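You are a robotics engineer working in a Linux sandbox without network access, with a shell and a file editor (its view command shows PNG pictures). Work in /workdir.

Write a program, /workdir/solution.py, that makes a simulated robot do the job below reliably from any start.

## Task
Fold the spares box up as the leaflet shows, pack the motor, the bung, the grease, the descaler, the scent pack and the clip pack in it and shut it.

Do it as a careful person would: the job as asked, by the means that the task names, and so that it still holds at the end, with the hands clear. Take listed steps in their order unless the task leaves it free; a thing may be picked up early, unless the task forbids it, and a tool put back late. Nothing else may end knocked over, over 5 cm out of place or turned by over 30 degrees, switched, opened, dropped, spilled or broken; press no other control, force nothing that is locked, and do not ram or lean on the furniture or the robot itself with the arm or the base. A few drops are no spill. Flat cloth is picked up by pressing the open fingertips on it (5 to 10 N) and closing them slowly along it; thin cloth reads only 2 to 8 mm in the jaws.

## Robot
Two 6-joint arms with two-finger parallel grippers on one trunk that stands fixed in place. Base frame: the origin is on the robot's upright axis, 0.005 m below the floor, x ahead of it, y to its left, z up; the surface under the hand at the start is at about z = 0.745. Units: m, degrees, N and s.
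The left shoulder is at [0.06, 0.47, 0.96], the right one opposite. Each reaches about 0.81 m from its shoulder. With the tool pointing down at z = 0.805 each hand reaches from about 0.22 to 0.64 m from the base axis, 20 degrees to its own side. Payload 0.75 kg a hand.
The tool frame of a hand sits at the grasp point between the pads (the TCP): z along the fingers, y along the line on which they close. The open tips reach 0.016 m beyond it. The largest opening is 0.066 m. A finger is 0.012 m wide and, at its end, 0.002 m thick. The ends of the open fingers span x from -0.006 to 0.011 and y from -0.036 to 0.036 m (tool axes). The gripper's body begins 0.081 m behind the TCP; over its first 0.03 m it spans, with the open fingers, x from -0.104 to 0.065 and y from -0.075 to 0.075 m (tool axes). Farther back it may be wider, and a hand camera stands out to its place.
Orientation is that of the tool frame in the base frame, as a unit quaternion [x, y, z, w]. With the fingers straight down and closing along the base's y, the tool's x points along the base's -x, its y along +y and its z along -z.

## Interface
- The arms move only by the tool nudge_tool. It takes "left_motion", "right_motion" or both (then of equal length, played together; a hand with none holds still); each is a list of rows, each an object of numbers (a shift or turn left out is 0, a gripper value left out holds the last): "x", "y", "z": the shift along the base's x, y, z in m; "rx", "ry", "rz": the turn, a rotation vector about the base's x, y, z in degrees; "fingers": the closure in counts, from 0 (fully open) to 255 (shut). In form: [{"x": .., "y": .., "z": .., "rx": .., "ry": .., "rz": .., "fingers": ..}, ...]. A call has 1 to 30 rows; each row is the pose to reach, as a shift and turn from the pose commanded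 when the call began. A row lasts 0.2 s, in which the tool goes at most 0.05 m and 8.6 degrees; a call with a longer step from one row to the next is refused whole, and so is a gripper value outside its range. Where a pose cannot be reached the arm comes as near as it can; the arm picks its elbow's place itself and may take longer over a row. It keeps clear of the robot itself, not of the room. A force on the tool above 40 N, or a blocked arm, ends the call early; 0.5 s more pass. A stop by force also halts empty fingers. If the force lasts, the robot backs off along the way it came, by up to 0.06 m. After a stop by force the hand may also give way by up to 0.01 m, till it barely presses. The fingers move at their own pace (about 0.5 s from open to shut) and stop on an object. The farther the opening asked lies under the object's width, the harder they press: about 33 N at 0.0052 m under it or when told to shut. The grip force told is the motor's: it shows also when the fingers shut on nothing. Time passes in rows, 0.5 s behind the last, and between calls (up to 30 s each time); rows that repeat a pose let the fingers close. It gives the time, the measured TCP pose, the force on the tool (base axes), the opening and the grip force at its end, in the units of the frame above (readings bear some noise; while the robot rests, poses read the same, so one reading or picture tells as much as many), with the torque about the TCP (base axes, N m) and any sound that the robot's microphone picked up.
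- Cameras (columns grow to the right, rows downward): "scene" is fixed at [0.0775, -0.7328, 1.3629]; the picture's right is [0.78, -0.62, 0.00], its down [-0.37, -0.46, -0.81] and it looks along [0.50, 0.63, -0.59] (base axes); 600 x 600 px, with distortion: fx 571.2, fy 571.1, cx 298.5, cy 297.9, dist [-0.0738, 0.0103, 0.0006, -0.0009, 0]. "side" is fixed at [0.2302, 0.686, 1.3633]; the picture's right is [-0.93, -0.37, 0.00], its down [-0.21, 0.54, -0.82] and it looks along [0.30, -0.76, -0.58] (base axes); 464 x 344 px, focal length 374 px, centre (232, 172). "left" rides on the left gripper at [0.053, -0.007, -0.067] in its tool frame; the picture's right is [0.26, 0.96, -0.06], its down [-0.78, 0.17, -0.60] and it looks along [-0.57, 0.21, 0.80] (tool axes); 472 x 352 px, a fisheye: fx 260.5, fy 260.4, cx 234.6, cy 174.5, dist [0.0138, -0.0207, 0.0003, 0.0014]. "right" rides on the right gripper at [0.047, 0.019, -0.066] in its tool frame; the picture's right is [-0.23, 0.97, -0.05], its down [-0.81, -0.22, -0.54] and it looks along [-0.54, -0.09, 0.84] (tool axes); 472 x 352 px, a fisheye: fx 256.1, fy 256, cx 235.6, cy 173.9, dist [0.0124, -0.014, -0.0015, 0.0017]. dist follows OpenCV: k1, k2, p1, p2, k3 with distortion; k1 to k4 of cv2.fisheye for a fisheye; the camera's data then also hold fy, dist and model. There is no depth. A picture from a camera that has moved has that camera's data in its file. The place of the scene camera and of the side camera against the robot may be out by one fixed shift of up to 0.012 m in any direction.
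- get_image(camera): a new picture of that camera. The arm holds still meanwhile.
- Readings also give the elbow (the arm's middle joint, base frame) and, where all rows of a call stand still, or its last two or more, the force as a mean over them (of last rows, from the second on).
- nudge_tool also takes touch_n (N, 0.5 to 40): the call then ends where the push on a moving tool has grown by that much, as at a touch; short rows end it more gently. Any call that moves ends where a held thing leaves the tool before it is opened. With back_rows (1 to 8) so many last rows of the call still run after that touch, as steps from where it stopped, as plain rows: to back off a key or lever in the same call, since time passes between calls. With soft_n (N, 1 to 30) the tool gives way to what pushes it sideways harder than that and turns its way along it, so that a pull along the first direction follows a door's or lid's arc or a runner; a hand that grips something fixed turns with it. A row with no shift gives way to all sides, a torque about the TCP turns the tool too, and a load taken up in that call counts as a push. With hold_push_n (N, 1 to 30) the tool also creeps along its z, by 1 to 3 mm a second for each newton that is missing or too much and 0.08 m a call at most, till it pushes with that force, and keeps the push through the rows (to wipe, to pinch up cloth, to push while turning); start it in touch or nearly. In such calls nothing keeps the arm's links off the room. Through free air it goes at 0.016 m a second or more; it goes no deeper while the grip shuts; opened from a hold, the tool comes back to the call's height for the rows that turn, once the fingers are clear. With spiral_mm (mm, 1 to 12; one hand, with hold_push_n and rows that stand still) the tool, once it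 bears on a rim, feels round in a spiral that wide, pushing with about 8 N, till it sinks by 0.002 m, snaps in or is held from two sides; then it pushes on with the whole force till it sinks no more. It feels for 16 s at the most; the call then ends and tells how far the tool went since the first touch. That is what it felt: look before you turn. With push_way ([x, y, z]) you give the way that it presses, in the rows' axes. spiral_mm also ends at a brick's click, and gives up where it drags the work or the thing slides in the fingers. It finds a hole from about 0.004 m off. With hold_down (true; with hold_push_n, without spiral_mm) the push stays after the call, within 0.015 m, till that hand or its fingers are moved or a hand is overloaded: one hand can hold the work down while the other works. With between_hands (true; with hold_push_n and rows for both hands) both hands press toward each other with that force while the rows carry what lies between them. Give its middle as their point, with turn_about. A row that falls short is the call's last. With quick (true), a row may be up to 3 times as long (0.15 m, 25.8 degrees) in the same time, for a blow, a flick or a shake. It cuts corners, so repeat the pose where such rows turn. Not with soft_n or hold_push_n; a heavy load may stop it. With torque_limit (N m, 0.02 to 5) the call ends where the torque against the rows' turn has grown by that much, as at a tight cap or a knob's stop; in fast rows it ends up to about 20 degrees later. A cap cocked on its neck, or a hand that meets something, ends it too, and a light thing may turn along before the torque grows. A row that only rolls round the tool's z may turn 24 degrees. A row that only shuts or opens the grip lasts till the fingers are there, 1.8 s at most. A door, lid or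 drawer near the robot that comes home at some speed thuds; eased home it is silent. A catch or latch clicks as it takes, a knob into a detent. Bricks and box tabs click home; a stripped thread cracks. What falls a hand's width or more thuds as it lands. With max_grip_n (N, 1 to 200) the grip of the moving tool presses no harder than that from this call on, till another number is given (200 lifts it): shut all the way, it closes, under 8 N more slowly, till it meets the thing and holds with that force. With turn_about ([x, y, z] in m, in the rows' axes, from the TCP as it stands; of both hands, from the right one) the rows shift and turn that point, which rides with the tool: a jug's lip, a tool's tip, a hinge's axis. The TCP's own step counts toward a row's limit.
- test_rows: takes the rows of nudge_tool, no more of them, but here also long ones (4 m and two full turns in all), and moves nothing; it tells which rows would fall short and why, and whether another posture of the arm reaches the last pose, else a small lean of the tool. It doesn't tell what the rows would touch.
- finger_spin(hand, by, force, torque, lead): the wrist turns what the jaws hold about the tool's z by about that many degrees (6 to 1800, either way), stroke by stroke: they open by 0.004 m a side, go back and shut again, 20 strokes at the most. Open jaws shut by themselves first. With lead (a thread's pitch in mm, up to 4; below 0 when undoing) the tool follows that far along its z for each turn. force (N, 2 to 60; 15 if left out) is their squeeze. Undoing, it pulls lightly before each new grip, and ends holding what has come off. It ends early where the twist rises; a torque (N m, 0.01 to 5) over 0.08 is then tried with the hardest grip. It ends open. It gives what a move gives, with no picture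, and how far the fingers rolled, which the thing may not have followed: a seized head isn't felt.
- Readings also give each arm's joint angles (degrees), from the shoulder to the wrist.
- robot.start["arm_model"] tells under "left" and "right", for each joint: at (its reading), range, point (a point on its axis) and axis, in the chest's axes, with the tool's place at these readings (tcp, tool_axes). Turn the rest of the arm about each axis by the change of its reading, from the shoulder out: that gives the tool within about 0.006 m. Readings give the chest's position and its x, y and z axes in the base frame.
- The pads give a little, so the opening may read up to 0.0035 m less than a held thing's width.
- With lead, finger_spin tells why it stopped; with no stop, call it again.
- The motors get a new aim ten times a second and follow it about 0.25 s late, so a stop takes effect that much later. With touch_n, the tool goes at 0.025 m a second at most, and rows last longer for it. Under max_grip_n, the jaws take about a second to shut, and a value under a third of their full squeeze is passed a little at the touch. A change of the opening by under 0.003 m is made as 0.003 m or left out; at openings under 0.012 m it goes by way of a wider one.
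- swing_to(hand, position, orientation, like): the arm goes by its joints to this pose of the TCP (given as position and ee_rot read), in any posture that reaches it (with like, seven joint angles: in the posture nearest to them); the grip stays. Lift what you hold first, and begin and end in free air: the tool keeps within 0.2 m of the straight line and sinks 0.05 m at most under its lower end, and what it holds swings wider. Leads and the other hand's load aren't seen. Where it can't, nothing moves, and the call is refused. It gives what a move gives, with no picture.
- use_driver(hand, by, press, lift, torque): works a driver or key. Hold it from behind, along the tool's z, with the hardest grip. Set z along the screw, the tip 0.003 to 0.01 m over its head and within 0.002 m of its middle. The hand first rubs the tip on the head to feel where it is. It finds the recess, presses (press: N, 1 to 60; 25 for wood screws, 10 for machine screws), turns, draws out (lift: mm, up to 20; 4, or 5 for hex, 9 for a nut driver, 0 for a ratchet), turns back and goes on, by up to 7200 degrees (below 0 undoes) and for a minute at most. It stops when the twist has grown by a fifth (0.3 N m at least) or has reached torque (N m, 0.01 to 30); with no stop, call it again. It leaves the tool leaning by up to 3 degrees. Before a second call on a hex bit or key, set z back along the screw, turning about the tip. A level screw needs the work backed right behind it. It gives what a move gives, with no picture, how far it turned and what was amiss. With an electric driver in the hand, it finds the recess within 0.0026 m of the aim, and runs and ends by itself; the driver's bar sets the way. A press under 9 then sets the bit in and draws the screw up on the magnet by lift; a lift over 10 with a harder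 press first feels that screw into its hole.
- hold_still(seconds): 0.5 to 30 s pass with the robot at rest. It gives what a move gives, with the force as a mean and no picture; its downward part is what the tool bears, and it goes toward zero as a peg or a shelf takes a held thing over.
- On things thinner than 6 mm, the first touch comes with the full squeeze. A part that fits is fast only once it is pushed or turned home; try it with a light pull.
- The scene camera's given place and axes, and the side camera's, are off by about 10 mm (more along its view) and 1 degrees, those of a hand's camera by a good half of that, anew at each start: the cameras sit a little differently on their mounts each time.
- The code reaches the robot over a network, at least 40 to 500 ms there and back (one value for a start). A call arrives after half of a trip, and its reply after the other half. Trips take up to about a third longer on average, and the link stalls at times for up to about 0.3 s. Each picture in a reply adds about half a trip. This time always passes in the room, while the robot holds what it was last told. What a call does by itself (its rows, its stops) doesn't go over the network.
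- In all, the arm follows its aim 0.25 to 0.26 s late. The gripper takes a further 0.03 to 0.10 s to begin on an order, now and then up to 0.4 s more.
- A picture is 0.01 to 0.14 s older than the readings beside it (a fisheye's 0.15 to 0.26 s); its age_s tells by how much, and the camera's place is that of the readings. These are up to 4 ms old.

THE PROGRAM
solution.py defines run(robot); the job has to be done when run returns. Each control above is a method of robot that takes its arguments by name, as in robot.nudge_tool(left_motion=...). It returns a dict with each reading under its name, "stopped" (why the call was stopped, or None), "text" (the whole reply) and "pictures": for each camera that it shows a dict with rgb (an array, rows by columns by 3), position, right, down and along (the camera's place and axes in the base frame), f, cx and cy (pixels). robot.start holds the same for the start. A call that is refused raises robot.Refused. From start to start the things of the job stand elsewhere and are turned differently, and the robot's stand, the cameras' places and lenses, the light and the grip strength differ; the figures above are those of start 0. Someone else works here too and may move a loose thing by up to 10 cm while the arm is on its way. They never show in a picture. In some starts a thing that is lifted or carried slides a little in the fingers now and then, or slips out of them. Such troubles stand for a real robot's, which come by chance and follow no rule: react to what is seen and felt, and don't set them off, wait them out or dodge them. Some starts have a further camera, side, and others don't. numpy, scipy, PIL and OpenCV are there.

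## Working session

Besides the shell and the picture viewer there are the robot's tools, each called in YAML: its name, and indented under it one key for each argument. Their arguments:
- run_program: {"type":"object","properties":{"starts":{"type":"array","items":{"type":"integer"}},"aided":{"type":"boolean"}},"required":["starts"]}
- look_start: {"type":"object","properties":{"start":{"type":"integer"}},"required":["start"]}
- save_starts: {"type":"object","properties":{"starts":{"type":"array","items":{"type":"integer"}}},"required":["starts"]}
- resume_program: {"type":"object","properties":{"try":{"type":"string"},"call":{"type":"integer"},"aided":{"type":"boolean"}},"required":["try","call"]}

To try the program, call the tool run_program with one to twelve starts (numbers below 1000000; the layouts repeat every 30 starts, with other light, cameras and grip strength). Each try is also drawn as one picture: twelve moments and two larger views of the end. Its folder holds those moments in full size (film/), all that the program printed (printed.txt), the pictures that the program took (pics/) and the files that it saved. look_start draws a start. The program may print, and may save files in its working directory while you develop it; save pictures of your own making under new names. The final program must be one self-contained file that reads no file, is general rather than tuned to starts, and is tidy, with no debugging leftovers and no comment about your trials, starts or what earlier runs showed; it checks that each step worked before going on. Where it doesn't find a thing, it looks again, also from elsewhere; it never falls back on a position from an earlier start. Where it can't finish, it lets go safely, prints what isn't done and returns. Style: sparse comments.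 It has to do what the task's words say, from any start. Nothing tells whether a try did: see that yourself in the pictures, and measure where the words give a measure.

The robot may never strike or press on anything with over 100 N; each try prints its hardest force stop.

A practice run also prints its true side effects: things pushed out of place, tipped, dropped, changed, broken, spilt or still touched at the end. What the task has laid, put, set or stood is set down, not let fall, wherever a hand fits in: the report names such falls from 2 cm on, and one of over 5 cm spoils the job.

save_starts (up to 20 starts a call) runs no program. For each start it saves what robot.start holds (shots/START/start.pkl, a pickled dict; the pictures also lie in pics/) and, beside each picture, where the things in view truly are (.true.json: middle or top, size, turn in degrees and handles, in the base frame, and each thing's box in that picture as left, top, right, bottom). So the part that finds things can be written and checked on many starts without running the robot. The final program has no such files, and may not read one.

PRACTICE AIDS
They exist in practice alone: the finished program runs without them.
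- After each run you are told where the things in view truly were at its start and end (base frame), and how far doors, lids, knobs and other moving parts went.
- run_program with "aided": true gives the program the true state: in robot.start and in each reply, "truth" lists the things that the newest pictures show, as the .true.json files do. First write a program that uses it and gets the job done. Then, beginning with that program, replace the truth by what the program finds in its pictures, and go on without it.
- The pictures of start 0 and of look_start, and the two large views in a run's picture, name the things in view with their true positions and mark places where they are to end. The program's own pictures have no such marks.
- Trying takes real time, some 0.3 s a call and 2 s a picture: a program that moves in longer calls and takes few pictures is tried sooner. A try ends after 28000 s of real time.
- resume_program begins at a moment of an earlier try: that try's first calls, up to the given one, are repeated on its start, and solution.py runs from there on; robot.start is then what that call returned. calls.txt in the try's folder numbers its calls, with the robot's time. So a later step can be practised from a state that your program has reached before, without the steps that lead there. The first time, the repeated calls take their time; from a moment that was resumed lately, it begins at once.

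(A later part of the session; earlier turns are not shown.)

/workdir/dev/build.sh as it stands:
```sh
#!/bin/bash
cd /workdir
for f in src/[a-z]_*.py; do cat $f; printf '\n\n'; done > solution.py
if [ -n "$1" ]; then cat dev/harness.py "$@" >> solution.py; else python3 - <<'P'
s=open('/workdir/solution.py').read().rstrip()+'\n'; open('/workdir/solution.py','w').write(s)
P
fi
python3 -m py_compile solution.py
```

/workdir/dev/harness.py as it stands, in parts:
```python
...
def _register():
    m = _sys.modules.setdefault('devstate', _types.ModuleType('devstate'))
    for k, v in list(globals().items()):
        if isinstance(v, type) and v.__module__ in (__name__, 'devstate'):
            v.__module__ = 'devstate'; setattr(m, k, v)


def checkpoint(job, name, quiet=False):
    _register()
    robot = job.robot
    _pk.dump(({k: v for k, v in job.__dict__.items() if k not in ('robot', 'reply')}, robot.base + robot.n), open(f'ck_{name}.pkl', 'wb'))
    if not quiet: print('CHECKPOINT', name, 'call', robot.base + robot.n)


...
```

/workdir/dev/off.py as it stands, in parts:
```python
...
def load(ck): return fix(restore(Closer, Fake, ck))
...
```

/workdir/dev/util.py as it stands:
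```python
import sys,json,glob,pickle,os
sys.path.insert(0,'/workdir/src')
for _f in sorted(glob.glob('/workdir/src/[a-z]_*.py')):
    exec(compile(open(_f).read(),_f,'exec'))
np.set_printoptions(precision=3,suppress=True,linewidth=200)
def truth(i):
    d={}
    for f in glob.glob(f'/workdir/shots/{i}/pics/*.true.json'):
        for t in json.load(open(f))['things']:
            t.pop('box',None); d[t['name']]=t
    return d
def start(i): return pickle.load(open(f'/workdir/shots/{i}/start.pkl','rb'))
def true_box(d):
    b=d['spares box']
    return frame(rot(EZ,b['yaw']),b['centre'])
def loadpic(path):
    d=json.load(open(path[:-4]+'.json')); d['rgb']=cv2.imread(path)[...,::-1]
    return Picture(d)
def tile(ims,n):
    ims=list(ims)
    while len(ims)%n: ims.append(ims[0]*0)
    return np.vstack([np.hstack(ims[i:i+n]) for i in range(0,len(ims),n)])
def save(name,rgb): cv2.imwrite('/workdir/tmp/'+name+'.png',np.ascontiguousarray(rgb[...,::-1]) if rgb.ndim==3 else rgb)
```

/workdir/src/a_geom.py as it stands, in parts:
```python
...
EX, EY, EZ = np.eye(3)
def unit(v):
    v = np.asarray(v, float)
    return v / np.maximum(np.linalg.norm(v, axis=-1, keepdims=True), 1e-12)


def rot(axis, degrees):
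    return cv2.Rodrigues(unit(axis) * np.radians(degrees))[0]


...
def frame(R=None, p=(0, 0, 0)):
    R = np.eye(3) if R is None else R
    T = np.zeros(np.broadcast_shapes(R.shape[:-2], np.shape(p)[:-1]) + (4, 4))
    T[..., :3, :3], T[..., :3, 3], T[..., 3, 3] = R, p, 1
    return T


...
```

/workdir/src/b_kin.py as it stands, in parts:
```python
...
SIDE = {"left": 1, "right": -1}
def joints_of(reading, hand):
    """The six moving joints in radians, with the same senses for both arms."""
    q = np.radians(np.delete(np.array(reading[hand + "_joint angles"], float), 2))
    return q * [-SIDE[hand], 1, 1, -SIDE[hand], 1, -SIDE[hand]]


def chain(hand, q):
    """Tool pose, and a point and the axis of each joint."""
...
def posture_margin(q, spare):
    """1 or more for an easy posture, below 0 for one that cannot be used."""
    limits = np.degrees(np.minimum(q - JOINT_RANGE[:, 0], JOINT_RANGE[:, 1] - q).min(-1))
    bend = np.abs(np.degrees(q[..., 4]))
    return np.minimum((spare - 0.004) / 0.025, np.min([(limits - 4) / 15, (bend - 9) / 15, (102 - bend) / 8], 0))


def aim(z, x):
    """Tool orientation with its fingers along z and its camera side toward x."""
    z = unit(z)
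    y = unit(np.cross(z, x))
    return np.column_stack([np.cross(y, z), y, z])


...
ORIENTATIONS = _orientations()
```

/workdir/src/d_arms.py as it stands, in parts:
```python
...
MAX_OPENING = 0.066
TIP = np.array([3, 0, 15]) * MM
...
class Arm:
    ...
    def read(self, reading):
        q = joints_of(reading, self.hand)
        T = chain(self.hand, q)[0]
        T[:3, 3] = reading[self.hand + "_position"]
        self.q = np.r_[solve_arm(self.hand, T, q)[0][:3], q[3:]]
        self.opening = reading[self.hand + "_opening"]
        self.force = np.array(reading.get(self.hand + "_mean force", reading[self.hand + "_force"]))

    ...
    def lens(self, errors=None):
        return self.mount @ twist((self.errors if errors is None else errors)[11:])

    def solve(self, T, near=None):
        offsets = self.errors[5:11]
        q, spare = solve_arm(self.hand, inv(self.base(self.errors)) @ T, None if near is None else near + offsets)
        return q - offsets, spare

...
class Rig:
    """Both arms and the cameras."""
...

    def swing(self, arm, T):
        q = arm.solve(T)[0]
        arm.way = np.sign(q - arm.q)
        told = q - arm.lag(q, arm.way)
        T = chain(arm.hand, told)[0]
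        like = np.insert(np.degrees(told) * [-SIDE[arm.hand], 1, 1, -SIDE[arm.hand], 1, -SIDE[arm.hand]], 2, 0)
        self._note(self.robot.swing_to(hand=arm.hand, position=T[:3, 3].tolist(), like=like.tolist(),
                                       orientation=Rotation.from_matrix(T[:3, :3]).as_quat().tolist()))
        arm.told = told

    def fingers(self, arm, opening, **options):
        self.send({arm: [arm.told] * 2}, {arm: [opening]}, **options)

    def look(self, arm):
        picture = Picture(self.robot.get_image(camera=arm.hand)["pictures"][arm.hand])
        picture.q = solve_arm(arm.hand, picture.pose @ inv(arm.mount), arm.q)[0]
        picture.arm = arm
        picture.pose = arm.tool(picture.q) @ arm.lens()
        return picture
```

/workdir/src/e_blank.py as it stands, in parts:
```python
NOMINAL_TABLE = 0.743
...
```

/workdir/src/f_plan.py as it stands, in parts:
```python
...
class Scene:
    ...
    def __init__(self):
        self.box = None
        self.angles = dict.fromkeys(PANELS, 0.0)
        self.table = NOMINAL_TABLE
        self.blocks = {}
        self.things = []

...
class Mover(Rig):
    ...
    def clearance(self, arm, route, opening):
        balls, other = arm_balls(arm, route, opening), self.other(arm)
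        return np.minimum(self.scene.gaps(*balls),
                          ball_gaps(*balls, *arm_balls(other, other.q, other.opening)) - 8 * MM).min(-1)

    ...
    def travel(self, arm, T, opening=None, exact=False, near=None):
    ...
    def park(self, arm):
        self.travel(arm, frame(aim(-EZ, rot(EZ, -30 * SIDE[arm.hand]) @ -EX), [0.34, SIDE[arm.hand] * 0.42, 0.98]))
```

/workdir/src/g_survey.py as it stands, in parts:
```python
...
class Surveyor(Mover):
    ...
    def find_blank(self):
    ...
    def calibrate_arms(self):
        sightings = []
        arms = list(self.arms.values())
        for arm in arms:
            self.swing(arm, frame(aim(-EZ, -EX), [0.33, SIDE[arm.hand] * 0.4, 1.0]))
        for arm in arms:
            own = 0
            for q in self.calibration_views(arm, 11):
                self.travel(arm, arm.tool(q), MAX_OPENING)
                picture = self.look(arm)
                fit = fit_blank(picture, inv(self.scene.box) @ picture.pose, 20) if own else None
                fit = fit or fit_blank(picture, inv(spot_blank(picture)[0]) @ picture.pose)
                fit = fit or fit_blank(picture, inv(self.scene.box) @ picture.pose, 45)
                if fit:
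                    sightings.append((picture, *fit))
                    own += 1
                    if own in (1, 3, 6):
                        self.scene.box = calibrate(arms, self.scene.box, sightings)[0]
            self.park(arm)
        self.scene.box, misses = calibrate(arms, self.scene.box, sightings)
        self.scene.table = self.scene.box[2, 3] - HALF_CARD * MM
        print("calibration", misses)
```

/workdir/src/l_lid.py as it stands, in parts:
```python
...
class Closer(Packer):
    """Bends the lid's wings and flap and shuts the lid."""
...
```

```bash
cd /workdir && cat > /tmp/t.py <<'E'
exec(open('/workdir/dev/util.py').read())
np.set_printoptions(precision=2)
for i in range(30):
    s=start(i)
    print(i,*[x for h in ('left','right') for x in (np.array(s[h+'_position']),np.degrees(joints_of(s,h)).round().astype(int))],*[np.array(s['pictures'][c]['position']) for c in ('scene','side')],s['pictures']['scene']['rgb'].shape[:2],s['pictures']['left']['rgb'].shape[:2])
E
python3 /tmp/t.py | sed 's/  */ /g'; cat runs/007_start21/printed.txt | tail -5
```

```text
0 [0.27 0.09 1.07] [-60 16 68 0 98 -60] [ 0.34 -0.24 1.05] [39 1 90 0 90 39] [ 0.08 -0.73 1.36] [0.23 0.69 1.36] (600, 600) (352, 472)
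1 [0.29 0.02 1.05] [-63 34 42 0 105 -63] [ 0.39 -0.31 1.03] [26 2 93 0 86 26] [0.62 0.59 1.4 ] [-0.1 -0.46 1.65] (600, 600) (352, 472)
2 [0.33 0.12 1.02] [-52 17 75 0 89 -52] [ 0.38 -0.18 0.97] [43 16 85 0 80 42] [0.16 0.76 1.44] [ 0.06 -0.96 1.64] (600, 600) (352, 472)
3 [0.26 0.12 1.07] [-60 9 76 0 96 -60] [ 0.39 -0.15 0.98] [44 20 77 0 84 44] [ 0.11 -1.02 1.62] [0.08 0.69 1.43] (600, 600) (352, 472)
4 [0.33 0.12 1. ] [-52 18 78 0 86 -52] [ 0.32 -0.15 1.04] [51 10 81 0 90 50] [ 0.3 -0.7 1.48] [ 0.14 -1.27 1.94] (600, 600) (352, 472)
5 [0.37 0.19 1.03] [-42 12 81 0 89 -41] [ 0.32 -0.14 0.99] [51 14 86 0 82 51] [0.15 0.81 1.4 ] [-0.05 1.42 1.79] (600, 600) (352, 472)
6 [0.34 0.11 1.01] [-53 20 71 0 90 -52] [ 0.32 -0.15 1.02] [51 10 85 0 86 50] [ 0.05 -0.99 1.68] [0.63 0.7 1.47] (600, 600) (352, 472)
7 [0.39 0.23 0.98] [-36 11 91 0 79 -36] [ 0.34 -0.09 1.01] [53 23 68 0 90 53] [0.67 0.55 1.67] [ 0.07 -0.93 2.27] (600, 600) (352, 472)
8 [0.37 0.19 1.01] [-42 14 82 0 86 -42] [ 0.34 -0.11 1.04] [53 20 66 0 96 52] [-0.59 1.65 2.09] [ 0.17 -0.74 1.42] (600, 600) (352, 472)
9 [0.4 0.26 0.99] [-31 9 91 0 81 -31] [ 0.34 -0.07 0.99] [55 29 62 0 90 54] [0.76 0.58 1.6 ] [-0.19 1.02 2.16] (600, 600) (352, 472)
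10 [0.35 0.22 1.05] [-40 6 86 0 90 -40] [ 0.33 -0.11 0.98] [52 19 79 0 83 52] [0.06 1.06 1.58] [-0.21 1.78 2.05] (600, 600) (352, 472)
11 [0.46 0.33 0.98] [-19 15 87 0 80 -18] [ 0.27 -0.1 1.05] [60 15 71 0 95 60] [0.12 0.81 1.89] [0.43 0.85 1.37] (600, 600) (352, 472)
12 [0.35 0.22 0.99] [-40 7 95 0 80 -40] [ 0.34 -0.08 0.98] [54 26 70 0 86 53] [ 0.01 -1.67 2.17] [0.56 1.11 1.65] (600, 600) (352, 472)
13 [0.35 0.22 1.05] [-40 6 85 0 90 -40] [ 0.36 -0.68 1.03] [-35 2 94 0 86 -35] [0.2 0.82 1.45] [-0.12 -0.51 1.69] (600, 600) (352, 472)
14 [0.32 0.15 1.02] [-51 12 82 0 87 -51] [ 0.33 -0.12 1.05] [52 17 69 0 95 52] [-0.48 0.87 2.04] [0.62 0.67 1.52] (600, 600) (352, 472)
15 [0.37 0.19 1.01] [-42 12 84 0 85 -42] [ 0.4 -0.2 0.97] [39 17 84 0 80 38] [-0.25 -0.63 1.82] [0.44 0.68 1.57] (600, 600) (352, 472)
16 [0.42 0.33 1. ] [-22 6 94 0 81 -22] [ 0.28 -0.06 0.96] [62 24 76 0 81 61] [ 0.15 -0.62 1.32] [0.22 0.89 1.32] (600, 600) (352, 472)
17 [0.35 0.23 1.04] [-40 4 89 0 88 -40] [ 0.34 -0.11 1.03] [53 21 68 0 93 52] [ 0.22 -1.07 2.17] [-0.03 0.36 1.67] (600, 600) (352, 472)
18 [0.32 0.15 1.04] [-51 10 81 0 90 -50] [ 0.4 -0.19 0.98] [40 19 80 0 82 39] [ 0.03 -0.3 1.61] [-0.03 0.57 1.9 ] (600, 600) (352, 472)
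19 [0.34 0.1 1.03] [-53 21 66 0 94 -53] [ 0.33 -0.13 0.99] [52 16 82 0 83 51] [-0.52 -0.67 2.16] [ 0.53 -0.59 1.6 ] (600, 600) (352, 472)
20 [0.33 0.71 0.98] [ 42 4 102 0 76 42] [ 0.32 -0.72 1.02] [-43 2 95 0 84 -43] [0.05 0.72 1.72] [ 0.27 -0.84 1.73] (600, 600) (352, 472)
21 [0.31 0.17 1.07] [-50 7 80 0 94 -50] [ 0.34 -0.11 1.03] [53 21 67 0 94 52] [0.26 0.85 1.36] [0.85 0.76 1.36] (600, 600) (352, 472)
22 [0.33 0.14 1.05] [-51 14 74 0 93 -51] [ 0.39 -0.25 1.01] [34 9 89 0 83 34] [0.69 0.44 1.65] [ 0.13 -0.67 1.94] (600, 600) (352, 472)
23 [0.35 0.07 0.97] [-54 28 66 0 87 -54] [ 0.4 -0.33 1.06] [23 2 88 0 91 23] [-0.12 -0.32 1.63] [0.77 0.34 1.58] (600, 600) (352, 472)
24 [0.32 0.14 1.02] [-51 13 81 0 87 -51] [ 0.37 -0.19 1. ] [42 13 85 0 83 42] [-0.27 -0.67 1.7 ] [-0.74 1.18 2.27] (600, 600) (352, 472)
25 [0.32 0.14 1.02] [-51 13 81 0 88 -51] [ 0.33 -0.12 1.05] [52 18 68 0 95 52] [0.15 0.81 1.4 ] [ 0.69 -0.74 1.39] (600, 600) (352, 472)
26 [0.34 0.1 0.98] [-53 23 74 0 85 -53] [ 0.37 -0.2 1.02] [41 11 84 0 86 41] [0.25 0.73 1.55] [-0.5 -0.64 2.22] (600, 600) (352, 472)
27 [0.47 0.33 0.98] [-19 16 84 0 81 -19] [ 0.28 -0.08 1.07] [ 61 20 60 0 101 61] [-0.51 -0.86 1.99] [ 0.84 -0.82 1.74] (600, 600) (352, 472)
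28 [0.33 0.13 1.04] [-52 16 73 0 93 -51] [ 0.38 -0.18 0.99] [43 15 82 0 84 42] [0.78 0.53 1.59] [-0.18 0.37 1.59] (600, 600) (352, 472)
29 [0.36 0.22 1.05] [-40 7 84 0 90 -40] [ 0.34 -0.08 1.01] [54 26 64 0 92 53] [0.13 0.75 1.42] [ 0.64 -0.72 1.41] (600, 600) (352, 472)
[75, -60, 32] [ 74.9 -60.5  32. ] [ 7.6  5.  -4.2] #89 box (([-0.4,2.2,1.4]),0,0) 
[120, -60, 32] [119.5 -59.2  32.4] [-7.4 -4.7  2.5] #92 box (([-0.4,2.2,1.4]),0,0) 
[60, -60, 32] [ 60.1 -59.8  32.6] [ 7.6  4.7 -4.6] #95 box (([-0.4,2.2,1.4]),0,0) 
[120, -60, 32] [119.1 -59.8  32.6] [-6.6 -5.1  2.9] #98 box (([-0.4,2.2,1.4]),0,0) 
real time 195
```

```bash
cd /workdir && cat dev/mont.py | head -20; ls runs/007_start21/pics/*.png | head -40 | xargs -n1 basename | tr '\n' ' '; cat > /tmp/t.py <<'E'
exec(open('/workdir/dev/util.py').read())
fs=sorted(glob.glob('/workdir/runs/007_start21/pics/*_left.png'))[2:5]+sorted(glob.glob('/workdir/runs/026_start21/pics/*_right.png'))[1:4]
save('a',tile([cv2.imread(f)[...,::-1] for f in fs],3))
E
python3 /tmp/t.py
```

```text
import sys,glob,cv2,numpy as np,os
run=sorted(glob.glob('/workdir/runs/'+sys.argv[1]+'*'))[-1]
cams=sys.argv[2].split(',');sl=slice(*[int(x) if x else None for x in sys.argv[3].split(':')]) if len(sys.argv)>3 else slice(None)
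n=int(sys.argv[4]) if len(sys.argv)>4 else 4
crop=[int(x) for x in sys.argv[5].split(',')] if len(sys.argv)>5 else None
fs=sorted([f for c in cams for f in glob.glob(f'{run}/pics/*_{c}.png')],key=lambda f:int(os.path.basename(f).split('_')[0]))
fs=[f for f in fs if not os.path.basename(f).startswith('000')][sl]
ims=[]
for f in fs:
    im=cv2.imread(f)
    if crop and ('scene' in f or 'side' in f): im=im[crop[1]:crop[3],crop[0]:crop[2]]
    k=min(400/im.shape[1],300/im.shape[0]);im=cv2.resize(im,None,fx=k,fy=k,interpolation=cv2.INTER_AREA if k<1 else cv2.INTER_CUBIC)[:300,:400]
    o=np.zeros((300,400,3),np.uint8);o[:im.shape[0],:im.shape[1]]=im
    cv2.putText(o,os.path.basename(f)[:-4],(4,14),0,.5,(0,255,255),1);ims.append(o)
while len(ims)%n: ims.append(ims[0]*0)
cv2.imwrite('/workdir/tmp/a.png',np.vstack([np.hstack(ims[i:i+n]) for i in range(0,len(ims),n)]))
print(run,len(fs))
000_left.png 000_right.png 000_scene.png 000_side.png 005_left.png 008_left.png 010_left.png 013_left.png 016_left.png 019_left.png 022_left.png 024_left.png 029_left.png 031_left.png 034_left.png 039_right.png 042_right.png 044_right.png 047_right.png 050_right.png 052_right.png 056_right.png 059_right.png 061_right.png 064_right.png 066_right.png 081_right.png 083_side.png 085_right.png 086_side.png 088_right.png 089_side.png 092_right.png 093_side.png 095_right.png 096_side.png 098_right.png 099_side.png 102_right.png 103_side.png 
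```

View /workdir/tmp/a.png

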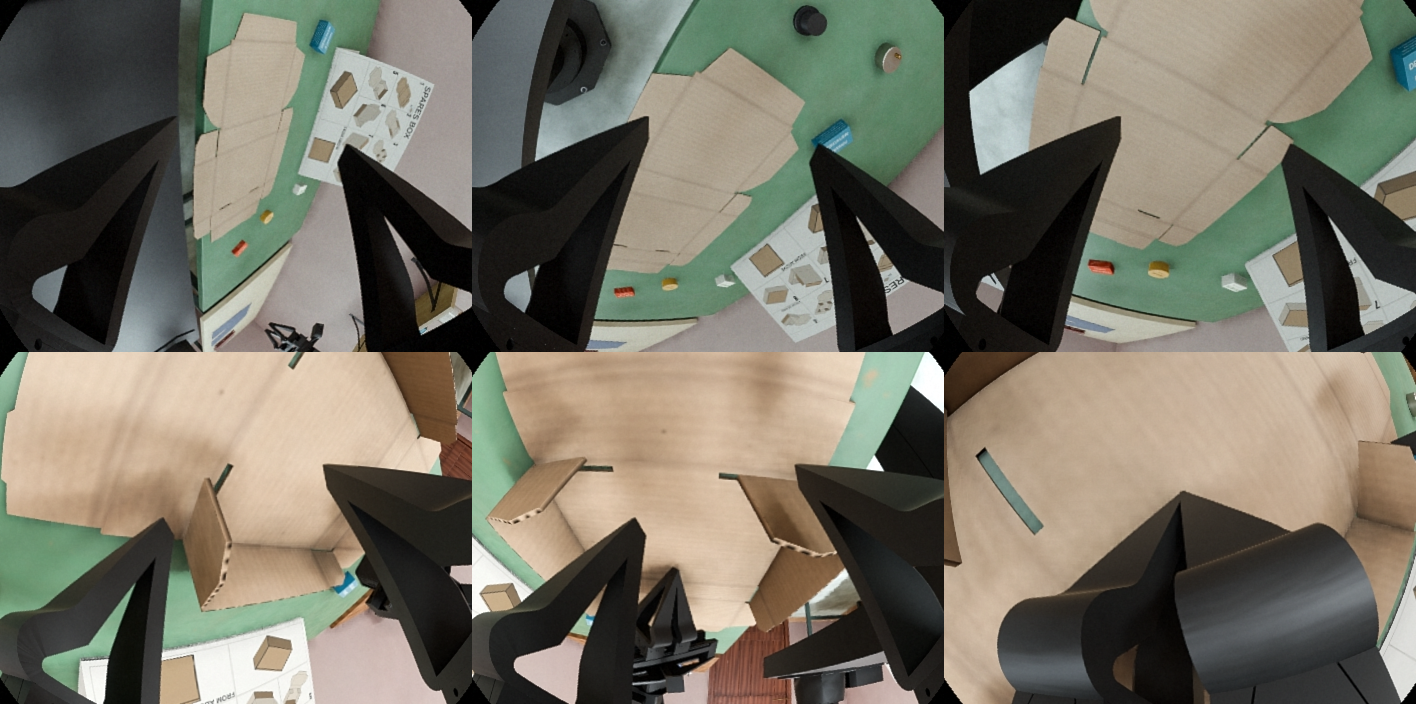

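```bash
cd /workdir && cp -r src src_old1 && python3 - <<'E'
import re
s=open('src/g_survey.py').read()
s=s.replace('''        for arm in arms:
            self.swing(arm, frame(aim(-EZ, -EX), [0.33, SIDE[arm.hand] * 0.4, 1.0]))
''','''        self.park(arms[1])
''')
s=s.replace('''        print("calibration", misses)
''','''        print("calibration", misses)

    def view(self, arm, target, distance, merit=lambda sight: -4 * sight[:, 2]):
        """A picture of the target from about that far; merit rates the lines of sight."""
        eye = arm.lens()[:3, 3]
        sights = ORIENTATIONS @ unit(TIP + 0.008 * EZ - eye)
        R, sights = ORIENTATIONS[sights[:, 2] < -0.5], sights[sights[:, 2] < -0.5]
        poses = np.concatenate([frame(R, target - sights * distance * k - R @ eye) for k in (1, 1.25)])
        q, spare = arm.solve(poses)
        scores = (np.concatenate([merit(sights), merit(sights) - 0.7]) - 0.5 * np.abs((q - arm.q) * [2, 2, 2, 1, 1, 1]).max(1)
                  - 0.15 * q[:, 3] ** 2 - 100 * (posture_margin(q, spare) < 0.4))
        best = np.argsort(-scores)[:150]
        i = best[np.argmax(scores[best] + 100 * np.minimum(self.clearance(arm, q[best], MAX_OPENING), 0.05))]
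        self.travel(arm, poses[i], MAX_OPENING)
        return self.look(arm)
''')
open('src/g_survey.py','w').write(s)
s=open('src/d_arms.py').read()
a=s.index("    def swing(self"); b=s.index("    def fingers(self")
s=s[:a]+s[b:]
open('src/d_arms.py','w').write(s)
s=open('src/f_plan.py').read()
s=s.replace("        self.blocks = {}\n","        self.blocks = {\"leaflet\": (frame(rot(EY, 15), [0.58, 0, NOMINAL_TABLE]), [0, -0.5, 0], [0.3, 0.5, 0.32])}\n")
open('src/f_plan.py','w').write(s)
E
cat >> dev/tools.py <<'E'


_look = Rig.look
def _recorded_look(job, arm):
    p = _look(job, arm)
    n = job.robot.base + job.robot.n
    _register()
    _pk.dump(dict(picture=p, truth=job.robot.fresh, all=dict(job.robot.truth), scene=job.scene, arms=job.arms), open('look_%04d.pkl' % n, 'wb'))
    return p
Rig.look = _recorded_look
E
cat > dev/e26.py <<'E'
def experiment(robot):
    job = Closer(robot)
    job.find_blank()
    job.calibrate_arms()
    checkpoint(job, 'cal')
    for arm in list(job.arms.values())[::-1]:
        for x, y in ((0.36, 0.42), (0.6, 0.42), (0.62, 0.1)):
            job.view(arm, np.array([x, SIDE[arm.hand] * y, job.scene.table]), 0.33)
        job.park(arm)
    checkpoint(job, 'seen')
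E
dev/build.sh dev/tools.py dev/e26.py
```

```text
(no output)
```

run_program:
  starts: [1,2,5,7,16,25]
  aided: true

```text
start 1: the program ran to its end; ended at 182 s after 66 calls; force stops 0; side effects: none; picture: runs/053_start1/film.png
truly, at the start (base frame, m): spares box middle [0.377, -0.1, 0.738], turned 35.0 degrees; motor middle [0.465, 0.216, 0.751], turned 7.0 degrees; spares box inside top [0.376, -0.098, 0.739], turned 35.0 degrees; bung middle [0.289, 0.251, 0.747], turned -149.0 degrees; grease middle [0.556, 0.251, 0.747], turned -7.0 degrees; descaler middle [0.307, -0.421, 0.746], turned 95.0 degrees; scent pack middle [0.248, -0.324, 0.749], turned 139.0 degrees; clip pack middle [0.392, -0.506, 0.745], turned 137.0 degrees; spares box left front ear middle [0.342, -0.255, 0.738], turned to -0.0 degrees (shut 90.0, open 0.0); spares box inner wall middle [0.471, -0.235, 0.738], turned to -0.0 degrees (shut 90.0, open 0.0); spares box back wall middle [0.315, -0.012, 0.738], turned to -0.0 degrees (shut 90.0, open 0.0); spares box wall top middle [0.455, -0.212, 0.738], turned to -0.0 degrees (shut 90.0, open 0.0); spares box lid middle [0.257, 0.072, 0.738], turned to -0.0 degrees (shut 90.0, open 0.0); spares box front wall middle [0.438, -0.188, 0.738], turned to -0.0 degrees (shut 90.0, open 0.0); spares box left lid wing middle [0.168, 0.014, 0.738], turned to 0.0 degrees (shut 90.0, open 0.0); spares box left back ear middle [0.22, -0.079, 0.738], turned to 0.0 degrees (shut 90.0, open 0.0)
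truly, at the end (base frame, m): spares box middle [0.377, -0.1, 0.738], turned 35.0 degrees; motor middle [0.465, 0.216, 0.751], turned 7.0 degrees; spares box inside top [0.376, -0.098, 0.739], turned 35.0 degrees; bung middle [0.289, 0.251, 0.747], turned -149.0 degrees; grease middle [0.556, 0.251, 0.747], turned -7.0 degrees; descaler middle [0.307, -0.421, 0.746], turned 95.0 degrees; scent pack middle [0.248, -0.324, 0.749], turned 139.0 degrees; clip pack middle [0.392, -0.506, 0.745], turned 137.0 degrees; spares box left front ear middle [0.342, -0.255, 0.738], turned to -0.0 degrees (shut 90.0, open 0.0); spares box inner wall middle [0.471, -0.235, 0.738], turned to -0.0 degrees (shut 90.0, open 0.0); spares box wall top middle [0.455, -0.212, 0.738], turned to -0.0 degrees (shut 90.0, open 0.0); spares box front wall middle [0.438, -0.188, 0.738], turned to -0.0 degrees (shut 90.0, open 0.0); spares box left side middle [0.281, -0.167, 0.738], turned to 0.0 degrees (shut 90.0, open 0.0); spares box right lid wing middle [0.343, 0.136, 0.738], turned to 0.0 degrees (shut 90.0, open 0.0); spares box lid flap middle [0.201, 0.152, 0.738], turned to 0.0 degrees (shut 90.0, open 0.0); spares box right front ear middle [0.534, -0.121, 0.738], turned to -0.0 degrees (shut 90.0, open 0.0)
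truly, parts that move: spares box left front ear turns from 90 (shut) to 0 (open) degrees: -0 at the start, -0 to -0 on the way, -0 at the end; spares box inner wall turns from 90 (shut) to 0 (open) degrees: -0 at the start, -0 to -0 on the way, -0 at the end; spares box back wall turns from 90 (shut) to 0 (open) degrees: -0 at the start, -0 to -0 on the way, -0 at the end; spares box wall top turns from 90 (shut) to 0 (open) degrees: -0 at the start, -0 to -0 on the way, -0 at the end; spares box lid turns from 90 (shut) to 0 (open) degrees: -0 at the start, -0 to -0 on the way, -0 at the end; spares box front wall turns from 90 (shut) to 0 (open) degrees: -0 at the start, -0 to -0 on the way, -0 at the end; spares box left lid wing turns from 90 (shut) to 0 (open) degrees: 0 at the start, 0 to 0 on the way, 0 at the end; spares box left back ear turns from 90 (shut) to 0 (open) degrees: 0 at the start, 0 to 0 on the way, 0 at the end
calibration [0.7 1.1 0.8 2.1 0.9 0.7 0.9 0.9 0.5 1.9 0.6 1.  0.8 0.6 1.2 0.8 1.1 1.2 0.8 0.7 0.6 1.2]
CHECKPOINT cal call 52
CHECKPOINT seen call 66
real time 110

start 2: the program ran to its end; ended at 36 s after 16 calls; force stops 0; side effects: none; picture: runs/053_start2/film.png
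truly, at the start (base frame, m): spares box middle [0.472, -0.07, 0.748], turned -2.0 degrees; motor middle [0.503, -0.35, 0.761], turned 38.0 degrees; spares box inside top [0.472, -0.068, 0.75], turned -2.0 degrees; bung middle [0.584, -0.3, 0.758], turned 153.0 degrees; grease middle [0.636, 0.077, 0.758], turned 122.0 degrees; descaler middle [0.612, -0.409, 0.757], turned -150.0 degrees; scent pack middle [0.488, 0.497, 0.76], turned -37.0 degrees; clip pack middle [0.469, 0.369, 0.755], turned 156.0 degrees; spares box left front ear middle [0.352, -0.173, 0.748], turned to -0.0 degrees (shut 90.0, open 0.0); spares box front wall middle [0.469, -0.177, 0.748], turned to -0.0 degrees (shut 90.0, open 0.0); spares box wall top middle [0.468, -0.206, 0.748], turned to -0.0 degrees (shut 90.0, open 0.0); spares box inner wall middle [0.467, -0.234, 0.748], turned to -0.0 degrees (shut 90.0, open 0.0); spares box left side middle [0.355, -0.066, 0.748], turned to 0.0 degrees (shut 90.0, open 0.0); spares box left lid wing middle [0.372, 0.146, 0.748], turned to 0.0 degrees (shut 90.0, open 0.0); spares box left back ear middle [0.358, 0.041, 0.748], turned to 0.0 degrees (shut 90.0, open 0.0); spares box right front ear middle [0.586, -0.181, 0.748], turned to -0.0 degrees (shut 90.0, open 0.0)
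truly, at the end (base frame, m): spares box middle [0.472, -0.07, 0.748], turned -2.0 degrees; motor middle [0.503, -0.35, 0.761], turned 38.0 degrees; spares box inside top [0.472, -0.068, 0.75], turned -2.0 degrees; bung middle [0.584, -0.3, 0.758], turned 153.0 degrees; grease middle [0.636, 0.077, 0.758], turned 122.0 degrees; descaler middle [0.612, -0.409, 0.757], turned -150.0 degrees; scent pack middle [0.488, 0.497, 0.76], turned -37.0 degrees; clip pack middle [0.469, 0.369, 0.755], turned 156.0 degrees; spares box left lid wing middle [0.372, 0.146, 0.748], turned to 0.0 degrees (shut 90.0, open 0.0); spares box left back ear middle [0.358, 0.041, 0.748], turned to 0.0 degrees (shut 90.0, open 0.0); spares box lid middle [0.478, 0.14, 0.748], turned to 0.0 degrees (shut 90.0, open 0.0); spares box lid flap middle [0.481, 0.237, 0.748], turned to 0.0 degrees (shut 90.0, open 0.0); spares box back wall middle [0.475, 0.038, 0.748], turned to -0.0 degrees (shut 90.0, open 0.0); spares box left side middle [0.355, -0.066, 0.748], turned to 0.0 degrees (shut 90.0, open 0.0); spares box inner wall middle [0.467, -0.234, 0.748], turned to -0.0 degrees (shut 90.0, open 0.0); spares box left front ear middle [0.352, -0.173, 0.748], turned to -0.0 degrees (shut 90.0, open 0.0)
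truly, parts that move: spares box left front ear turns from 90 (shut) to 0 (open) degrees: -0 at the start, -0 to -0 on the way, -0 at the end; spares box front wall turns from 90 (shut) to 0 (open) degrees: -0 at the start, -0 to -0 on the way, -0 at the end; spares box wall top turns from 90 (shut) to 0 (open) degrees: -0 at the start, -0 to -0 on the way, -0 at the end; spares box inner wall turns from 90 (shut) to 0 (open) degrees: -0 at the start, -0 to -0 on the way, -0 at the end; spares box left side turns from 90 (shut) to 0 (open) degrees: 0 at the start, 0 to 0 on the way, 0 at the end; spares box left lid wing turns from 90 (shut) to 0 (open) degrees: 0 at the start, 0 to 0 on the way, 0 at the end; spares box left back ear turns from 90 (shut) to 0 (open) degrees: 0 at the start, 0 to 0 on the way, 0 at the end; spares box right front ear turns from 90 (shut) to 0 (open) degrees: -0 at the start, -0 to -0 on the way, -0 at the end
Traceback (most recent call last):
  File "solution.py", line 1451, in run
    experiment(r)
    ~~~~~~~~~~^^^
  File "solution.py", line 1567, in experiment
    job.calibrate_arms()
    ~~~~~~~~~~~~~~~~~~^^
  File "solution.py", line 937, in calibrate_arms
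    self.travel(arm, arm.tool(q), MAX_OPENING)
    ~~~~~~~~~~~^^^^^^^^^^^^^^^^^^^^^^^^^^^^^^^
  File "solution.py", line 873, in travel
    self.send({arm: arm.aims(route[1:] + route[-1:] * 2)}, None if opening == arm.asked else {arm: [opening]})
    ~~~~~~~~~^^^^^^^^^^^^^^^^^^^^^^^^^^^^^^^^^^^^^^^^^^^^^^^^^^^^^^^^^^^^^^^^^^^^^^^^^^^^^^^^^^^^^^^^^^^^^^^^^
  File "solution.py", line 475, in send
    raise Trouble(why)
devstate.Trouble: a move fell short

real time 23

start 5: the program ran to its end; ended at 167 s after 65 calls; force stops 0; side effects: none; picture: runs/053_start5/film.png
truly, at the start (base frame, m): spares box middle [0.441, -0.019, 0.737], turned 23.0 degrees; motor middle [0.377, 0.462, 0.75], turned -144.0 degrees; spares box inside top [0.44, -0.018, 0.739], turned 23.0 degrees; bung middle [0.411, -0.296, 0.747], turned -5.0 degrees; grease middle [0.634, 0.261, 0.746], turned -15.0 degrees; descaler middle [0.536, -0.295, 0.746], turned 62.0 degrees; scent pack middle [0.36, 0.365, 0.748], turned 23.0 degrees; clip pack middle [0.518, -0.425, 0.744], turned -135.0 degrees; spares box left front ear middle [0.376, -0.164, 0.737], turned to -0.0 degrees (shut 90.0, open 0.0); spares box left side middle [0.333, -0.066, 0.737], turned to 0.0 degrees (shut 90.0, open 0.0); spares box lid middle [0.358, 0.173, 0.737], turned to 0.0 degrees (shut 90.0, open 0.0); spares box front wall middle [0.483, -0.118, 0.737], turned to -0.0 degrees (shut 90.0, open 0.0); spares box wall top middle [0.495, -0.144, 0.737], turned to -0.0 degrees (shut 90.0, open 0.0); spares box lid flap middle [0.319, 0.262, 0.737], turned to 0.0 degrees (shut 90.0, open 0.0); spares box right lid wing middle [0.455, 0.218, 0.737], turned to 0.0 degrees (shut 90.0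, open 0.0); spares box left back ear middle [0.291, 0.033, 0.737], turned to 0.0 degrees (shut 90.0, open 0.0)
truly, at the end (base frame, m): spares box middle [0.441, -0.019, 0.737], turned 23.0 degrees; motor middle [0.377, 0.462, 0.75], turned -144.0 degrees; spares box inside top [0.44, -0.018, 0.739], turned 23.0 degrees; bung middle [0.411, -0.296, 0.747], turned -5.0 degrees; grease middle [0.634, 0.261, 0.746], turned -15.0 degrees; descaler middle [0.536, -0.295, 0.746], turned 62.0 degrees; scent pack middle [0.36, 0.365, 0.748], turned 23.0 degrees; clip pack middle [0.518, -0.425, 0.744], turned -135.0 degrees; spares box lid flap middle [0.319, 0.262, 0.737], turned to 0.0 degrees (shut 90.0, open 0.0); spares box right lid wing middle [0.455, 0.218, 0.737], turned to 0.0 degrees (shut 90.0, open 0.0); spares box lid middle [0.358, 0.173, 0.737], turned to 0.0 degrees (shut 90.0, open 0.0); spares box left front ear middle [0.376, -0.164, 0.737], turned to -0.0 degrees (shut 90.0, open 0.0); spares box inner wall middle [0.506, -0.17, 0.737], turned to -0.0 degrees (shut 90.0, open 0.0); spares box left lid wing middle [0.259, 0.134, 0.737], turned to 0.0 degrees (shut 90.0, open 0.0); spares box wall top middle [0.495, -0.144, 0.737], turned to -0.0 degrees (shut 90.0, open 0.0); spares box front wall middle [0.483, -0.118, 0.737], turned to -0.0 degrees (shut 90.0, open 0.0)
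truly, parts that move: spares box left front ear turns from 90 (shut) to 0 (open) degrees: -0 at the start, -0 to -0 on the way, -0 at the end; spares box left side turns from 90 (shut) to 0 (open) degrees: 0 at the start, 0 to 0 on the way, 0 at the end; spares box lid turns from 90 (shut) to 0 (open) degrees: 0 at the start, 0 to 0 on the way, 0 at the end; spares box front wall turns from 90 (shut) to 0 (open) degrees: -0 at the start, -0 to -0 on the way, -0 at the end; spares box wall top turns from 90 (shut) to 0 (open) degrees: -0 at the start, -0 to -0 on the way, -0 at the end; spares box lid flap turns from 90 (shut) to 0 (open) degrees: 0 at the start, 0 to 0 on the way, 0 at the end; spares box right lid wing turns from 90 (shut) to 0 (open) degrees: 0 at the start, 0 to 0 on the way, 0 at the end; spares box left back ear turns from 90 (shut) to 0 (open) degrees: 0 at the start, 0 to 0 on the way, 0 at the end
calibration [0.6 0.5 0.7 1.  2.1 1.  1.  1.  1.2 1.1 0.9 0.5 0.7 1.  1.4 1.  1.1 1.  0.6 1.4 0.9 1.8]
CHECKPOINT cal call 50
CHECKPOINT seen call 65
real time 103

start 7: the program ran to its end; ended at 179 s after 65 calls; force stops 0; side effects: none; picture: runs/053_start7/film.png
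truly, at the start (base frame, m): spares box middle [0.439, 0.125, 0.738], turned -160.0 degrees; motor middle [0.368, -0.149, 0.753], turned -162.0 degrees; spares box inside top [0.439, 0.124, 0.74], turned -160.0 degrees; bung middle [0.561, 0.364, 0.748], turned 156.0 degrees; grease middle [0.292, 0.389, 0.748], turned -93.0 degrees; descaler middle [0.625, -0.367, 0.747], turned -46.0 degrees; scent pack middle [0.382, -0.268, 0.749], turned -18.0 degrees; clip pack middle [0.537, 0.473, 0.745], turned 51.0 degrees; spares box front wall middle [0.402, 0.226, 0.738], turned to -0.0 degrees (shut 90.0, open 0.0); spares box wall top middle [0.393, 0.253, 0.738], turned to -0.0 degrees (shut 90.0, open 0.0); spares box inner wall middle [0.383, 0.28, 0.738], turned to -0.0 degrees (shut 90.0, open 0.0); spares box right front ear middle [0.292, 0.187, 0.738], turned to -0.0 degrees (shut 90.0, open 0.0); spares box left front ear middle [0.513, 0.266, 0.738], turned to -0.0 degrees (shut 90.0, open 0.0); spares box right lid wing middle [0.41, -0.111, 0.738], turned to 0.0 degrees (shut 90.0, open 0.0); spares box right back ear middle [0.365, -0.015, 0.738], turned to 0.0 degrees (shut 90.0, open 0.0); spares box right side middle [0.328, 0.086, 0.738], turned to 0.0 degrees (shut 90.0, open 0.0)
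truly, at the end (base frame, m): spares box middle [0.439, 0.125, 0.738], turned -160.0 degrees; motor middle [0.368, -0.149, 0.753], turned -162.0 degrees; spares box inside top [0.439, 0.124, 0.74], turned -160.0 degrees; bung middle [0.561, 0.364, 0.748], turned 156.0 degrees; grease middle [0.292, 0.389, 0.748], turned -93.0 degrees; descaler middle [0.625, -0.367, 0.747], turned -46.0 degrees; scent pack middle [0.382, -0.268, 0.749], turned -18.0 degrees; clip pack middle [0.537, 0.473, 0.745], turned 51.0 degrees; spares box inner wall middle [0.383, 0.28, 0.738], turned to -0.0 degrees (shut 90.0, open 0.0); spares box wall top middle [0.393, 0.253, 0.738], turned to -0.0 degrees (shut 90.0, open 0.0); spares box front wall middle [0.402, 0.226, 0.738], turned to -0.0 degrees (shut 90.0, open 0.0); spares box left front ear middle [0.513, 0.266, 0.738], turned to -0.0 degrees (shut 90.0, open 0.0); spares box right front ear middle [0.292, 0.187, 0.738], turned to -0.0 degrees (shut 90.0, open 0.0); spares box right lid wing middle [0.41, -0.111, 0.738], turned to 0.0 degrees (shut 90.0, open 0.0); spares box left side middle [0.549, 0.165, 0.738], turned to 0.0 degrees (shut 90.0, open 0.0); spares box right side middle [0.328, 0.086, 0.738], turned to 0.0 degrees (shut 90.0, open 0.0)
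truly, parts that move: spares box front wall turns from 90 (shut) to 0 (open) degrees: -0 at the start, -0 to -0 on the way, -0 at the end; spares box wall top turns from 90 (shut) to 0 (open) degrees: -0 at the start, -0 to -0 on the way, -0 at the end; spares box inner wall turns from 90 (shut) to 0 (open) degrees: -0 at the start, -0 to -0 on the way, -0 at the end; spares box right front ear turns from 90 (shut) to 0 (open) degrees: -0 at the start, -0 to -0 on the way, -0 at the end; spares box left front ear turns from 90 (shut) to 0 (open) degrees: -0 at the start, -0 to -0 on the way, -0 at the end; spares box right lid wing turns from 90 (shut) to 0 (open) degrees: 0 at the start, 0 to 0 on the way, 0 at the end; spares box right back ear turns from 90 (shut) to 0 (open) degrees: 0 at the start, 0 to 0 on the way, 0 at the end; spares box right side turns from 90 (shut) to 0 (open) degrees: 0 at the start, 0 to 0 on the way, 0 at the end
calibration [0.9 0.9 0.8 2.  0.8 1.1 0.7 0.5 0.6 1.1 0.7 0.7 0.7 0.4 0.8 1.3 1.3 1.2 0.9 1.  1.  0.6]
CHECKPOINT cal call 51
CHECKPOINT seen call 65
real time 107

start 16: the program ran to its end; ended at 159 s after 64 calls; force stops 0; side effects: none; picture: runs/053_start16/film.png
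truly, at the start (base frame, m): spares box middle [0.354, 0.079, 0.734], turned -12.0 degrees; motor middle [0.562, 0.438, 0.747], turned 141.0 degrees; spares box inside top [0.354, 0.081, 0.735], turned -12.0 degrees; bung middle [0.403, -0.223, 0.743], turned -148.0 degrees; grease middle [0.581, 0.317, 0.743], turned -135.0 degrees; descaler middle [0.299, -0.186, 0.744], turned -169.0 degrees; scent pack middle [0.301, 0.476, 0.744], turned 167.0 degrees; clip pack middle [0.515, -0.169, 0.741], turned 87.0 degrees; spares box inner wall middle [0.32, -0.082, 0.734], turned to -0.0 degrees (shut 90.0, open 0.0); spares box wall top middle [0.326, -0.054, 0.734], turned to -0.0 degrees (shut 90.0, open 0.0); spares box front wall middle [0.332, -0.026, 0.734], turned to -0.0 degrees (shut 90.0, open 0.0); spares box left front ear middle [0.217, -0.002, 0.734], turned to -0.0 degrees (shut 90.0, open 0.0); spares box lid middle [0.396, 0.284, 0.734], turned to 0.0 degrees (shut 90.0, open 0.0); spares box lid flap middle [0.416, 0.379, 0.734], turned to 0.0 degrees (shut 90.0, open 0.0); spares box right front ear middle [0.447, -0.05, 0.734], turned to -0.0 degrees (shut 90.0, open 0.0); spares box left side middle [0.239, 0.103, 0.734], turned to 0.0 degrees (shut 90.0, open 0.0)
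truly, at the end (base frame, m): spares box middle [0.354, 0.079, 0.734], turned -12.0 degrees; motor middle [0.562, 0.438, 0.747], turned 141.0 degrees; spares box inside top [0.354, 0.081, 0.735], turned -12.0 degrees; bung middle [0.403, -0.223, 0.743], turned -148.0 degrees; grease middle [0.581, 0.317, 0.743], turned -135.0 degrees; descaler middle [0.299, -0.186, 0.744], turned -169.0 degrees; scent pack middle [0.301, 0.476, 0.744], turned 167.0 degrees; clip pack middle [0.515, -0.169, 0.741], turned 87.0 degrees; spares box lid flap middle [0.416, 0.379, 0.734], turned to 0.0 degrees (shut 90.0, open 0.0); spares box left lid wing middle [0.293, 0.309, 0.734], turned to 0.0 degrees (shut 90.0, open 0.0); spares box lid middle [0.396, 0.284, 0.734], turned to 0.0 degrees (shut 90.0, open 0.0); spares box right lid wing middle [0.501, 0.265, 0.734], turned to 0.0 degrees (shut 90.0, open 0.0); spares box left back ear middle [0.261, 0.207, 0.734], turned to 0.0 degrees (shut 90.0, open 0.0); spares box back wall middle [0.376, 0.184, 0.734], turned to -0.0 degrees (shut 90.0, open 0.0); spares box right back ear middle [0.49, 0.16, 0.734], turned to 0.0 degrees (shut 90.0, open 0.0); spares box left side middle [0.239, 0.103, 0.734], turned to 0.0 degrees (shut 90.0, open 0.0)
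truly, parts that move: spares box inner wall turns from 90 (shut) to 0 (open) degrees: -0 at the start, -0 to -0 on the way, -0 at the end; spares box wall top turns from 90 (shut) to 0 (open) degrees: -0 at the start, -0 to -0 on the way, -0 at the end; spares box front wall turns from 90 (shut) to 0 (open) degrees: -0 at the start, -0 to -0 on the way, -0 at the end; spares box left front ear turns from 90 (shut) to 0 (open) degrees: -0 at the start, -0 to -0 on the way, -0 at the end; spares box lid turns from 90 (shut) to 0 (open) degrees: 0 at the start, 0 to 0 on the way, 0 at the end; spares box lid flap turns from 90 (shut) to 0 (open) degrees: 0 at the start, 0 to 0 on the way, 0 at the end; spares box right front ear turns from 90 (shut) to 0 (open) degrees: -0 at the start, -0 to -0 on the way, -0 at the end; spares box left side turns from 90 (shut) to 0 (open) degrees: 0 at the start, 0 to 0 on the way, 0 at the end
calibration [1.  0.7 1.2 1.4 0.8 1.5 0.8 1.5 0.8 0.5 0.7 0.7 0.7 0.8 1.3 0.9 0.7 1.4 1.6 0.9]
CHECKPOINT cal call 50
CHECKPOINT seen call 64
real time 99

start 25: the program ran to its end; ended at 165 s after 66 calls; force stops 0; side effects: none; picture: runs/053_start25/film.png
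truly, at the start (base frame, m): spares box middle [0.455, 0.069, 0.738], turned 52.0 degrees; motor middle [0.262, 0.44, 0.751], turned 167.0 degrees; spares box inside top [0.454, 0.07, 0.739], turned 52.0 degrees; bung middle [0.44, -0.232, 0.747], turned 78.0 degrees; grease middle [0.742, -0.339, 0.748], turned 161.0 degrees; descaler middle [0.574, -0.341, 0.747], turned 121.0 degrees; scent pack middle [0.466, 0.423, 0.75], turned -132.0 degrees; clip pack middle [0.546, 0.314, 0.745], turned -85.0 degrees; spares box back wall middle [0.371, 0.135, 0.738], turned to -0.0 degrees (shut 90.0, open 0.0); spares box lid middle [0.291, 0.199, 0.738], turned to -0.0 degrees (shut 90.0, open 0.0); spares box left back ear middle [0.299, 0.043, 0.738], turned to 0.0 degrees (shut 90.0, open 0.0); spares box left lid wing middle [0.222, 0.117, 0.738], turned to 0.0 degrees (shut 90.0, open 0.0); spares box right lid wing middle [0.354, 0.284, 0.738], turned to 0.0 degrees (shut 90.0, open 0.0); spares box right back ear middle [0.444, 0.227, 0.738], turned to 0.0 degrees (shut 90.0, open 0.0); spares box lid flap middle [0.214, 0.259, 0.738], turned to 0.0 degrees (shut 90.0, open 0.0); spares box left side middle [0.382, -0.023, 0.738], turned to 0.0 degrees (shut 90.0, open 0.0)
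truly, at the end (base frame, m): spares box middle [0.455, 0.069, 0.738], turned 52.0 degrees; motor middle [0.262, 0.44, 0.751], turned 167.0 degrees; spares box inside top [0.454, 0.07, 0.739], turned 52.0 degrees; bung middle [0.44, -0.232, 0.747], turned 78.0 degrees; grease middle [0.742, -0.339, 0.748], turned 161.0 degrees; descaler middle [0.574, -0.341, 0.747], turned 121.0 degrees; scent pack middle [0.466, 0.423, 0.75], turned -132.0 degrees; clip pack middle [0.546, 0.314, 0.745], turned -85.0 degrees; spares box right lid wing middle [0.354, 0.284, 0.738], turned to 0.0 degrees (shut 90.0, open 0.0); spares box lid flap middle [0.214, 0.259, 0.738], turned to 0.0 degrees (shut 90.0, open 0.0); spares box right back ear middle [0.444, 0.227, 0.738], turned to 0.0 degrees (shut 90.0, open 0.0); spares box lid middle [0.291, 0.199, 0.738], turned to -0.0 degrees (shut 90.0, open 0.0); spares box back wall middle [0.371, 0.135, 0.738], turned to -0.0 degrees (shut 90.0, open 0.0); spares box left lid wing middle [0.222, 0.117, 0.738], turned to 0.0 degrees (shut 90.0, open 0.0); spares box right side middle [0.528, 0.161, 0.738], turned to -0.0 degrees (shut 90.0, open 0.0); spares box left front ear middle [0.467, -0.09, 0.738], turned to -0.0 degrees (shut 90.0, open 0.0)
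truly, parts that move: spares box back wall turns from 90 (shut) to 0 (open) degrees: -0 at the start, -0 to -0 on the way, -0 at the end; spares box lid turns from 90 (shut) to 0 (open) degrees: -0 at the start, -0 to -0 on the way, -0 at the end; spares box left back ear turns from 90 (shut) to 0 (open) degrees: 0 at the start, 0 to 0 on the way, 0 at the end; spares box left lid wing turns from 90 (shut) to 0 (open) degrees: 0 at the start, 0 to 0 on the way, 0 at the end; spares box right lid wing turns from 90 (shut) to 0 (open) degrees: 0 at the start, 0 to 0 on the way, 0 at the end; spares box right back ear turns from 90 (shut) to 0 (open) degrees: 0 at the start, 0 to 0 on the way, 0 at the end; spares box lid flap turns from 90 (shut) to 0 (open) degrees: 0 at the start, 0 to 0 on the way, 0 at the end; spares box left side turns from 90 (shut) to 0 (open) degrees: 0 at the start, 0 to 0 on the way, 0 at the end
calibration [1.2 1.  1.3 1.  1.3 1.8 0.8 0.9 1.3 1.2 1.6 1.2 0.9 0.9 0.6 1.9 1.6 0.9 1.5 1.3 1.  0.5]
CHECKPOINT cal call 52
CHECKPOINT seen call 66
real time 103
```

```bash
cd /workdir && cat > dev/shorts.py <<'E'
exec(open('/workdir/dev/util.py').read())
for f in sorted(glob.glob('/workdir/runs/%s*/log.pkl'%(sys.argv[1] if len(sys.argv)>1 else ''))):
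    log=pickle.load(open(f,'rb'))
    for i,(n,kw,r) in enumerate(log):
        t=r.get('text','')
        if 'short' in t and n=='nudge_tool':
            print(f.split('/')[-2],i,[l[:400] for l in t.splitlines() if 'short' in l])
            for h in ('left','right'):
                if h+'_motion' in kw:
                    q=joints_of(r,h); T,p,_=chain(h,q); print('   ',h,np.degrees(q).round(),T[:3,3],'wrist',p[3],'elbow',p[2])
E
python3 dev/shorts.py
```

```text
008_start21 1 ["right hand out of reach, approached as far as the arm can: row 27 (row 27: the arm would meet the robot's body; short by 0.015 m and 2.0 degrees)"]
    right [ 76.  29. 114. -78.  35. 115.] [ 0.277 -0.047  0.814] wrist [ 0.149 -0.101  0.958] elbow [ 0.106 -0.28   1.195]
021_start21 17 ["right hand out of reach, approached as far as the arm can: row 1 (row 1: the arm would meet the robot's body; short by 0.02 m and 2.0 degrees)"]
    right [ 53.  39. 130. -36. -64. -37.] [ 0.249 -0.044  0.806] wrist [ 0.237 -0.236  0.863] elbow [ 0.201 -0.283  1.157]
033_start21 18 ["left hand out of reach, approached as far as the arm can: row 3 (row 3: the arm would meet the robot's body; short by 0.005 m and 0.0 degrees)"]
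    left [-79.  50.  74.  69.  51. -16.] [ 0.317 -0.078  0.817] wrist [ 0.16  -0.035  0.934] elbow [0.112 0.206 1.105]
050_start21 6 ['right hand out of reach, approached as far as the arm can: row 29 (row 29: joint 6 at its end (1 is at the shoulder); short by 0.002 m and 7.0 degrees)']
    right [  40.   20.  117.   90.   15. -174.] [ 0.403 -0.115  0.855] wrist [ 0.338 -0.238  0.998] elbow [ 0.184 -0.367  1.22 ]
053_start2 16 ["left hand out of reach, approached as far as the arm can: row 11 (row 11: the arm can't take that pose from this posture; short by 0.008 m and 1.0 degrees)"]
    left [-55.  -6. 141. -52.   1. -48.] [0.276 0.157 0.911] wrist [0.197 0.274 1.053] elbow [0.075 0.448 1.265]
```

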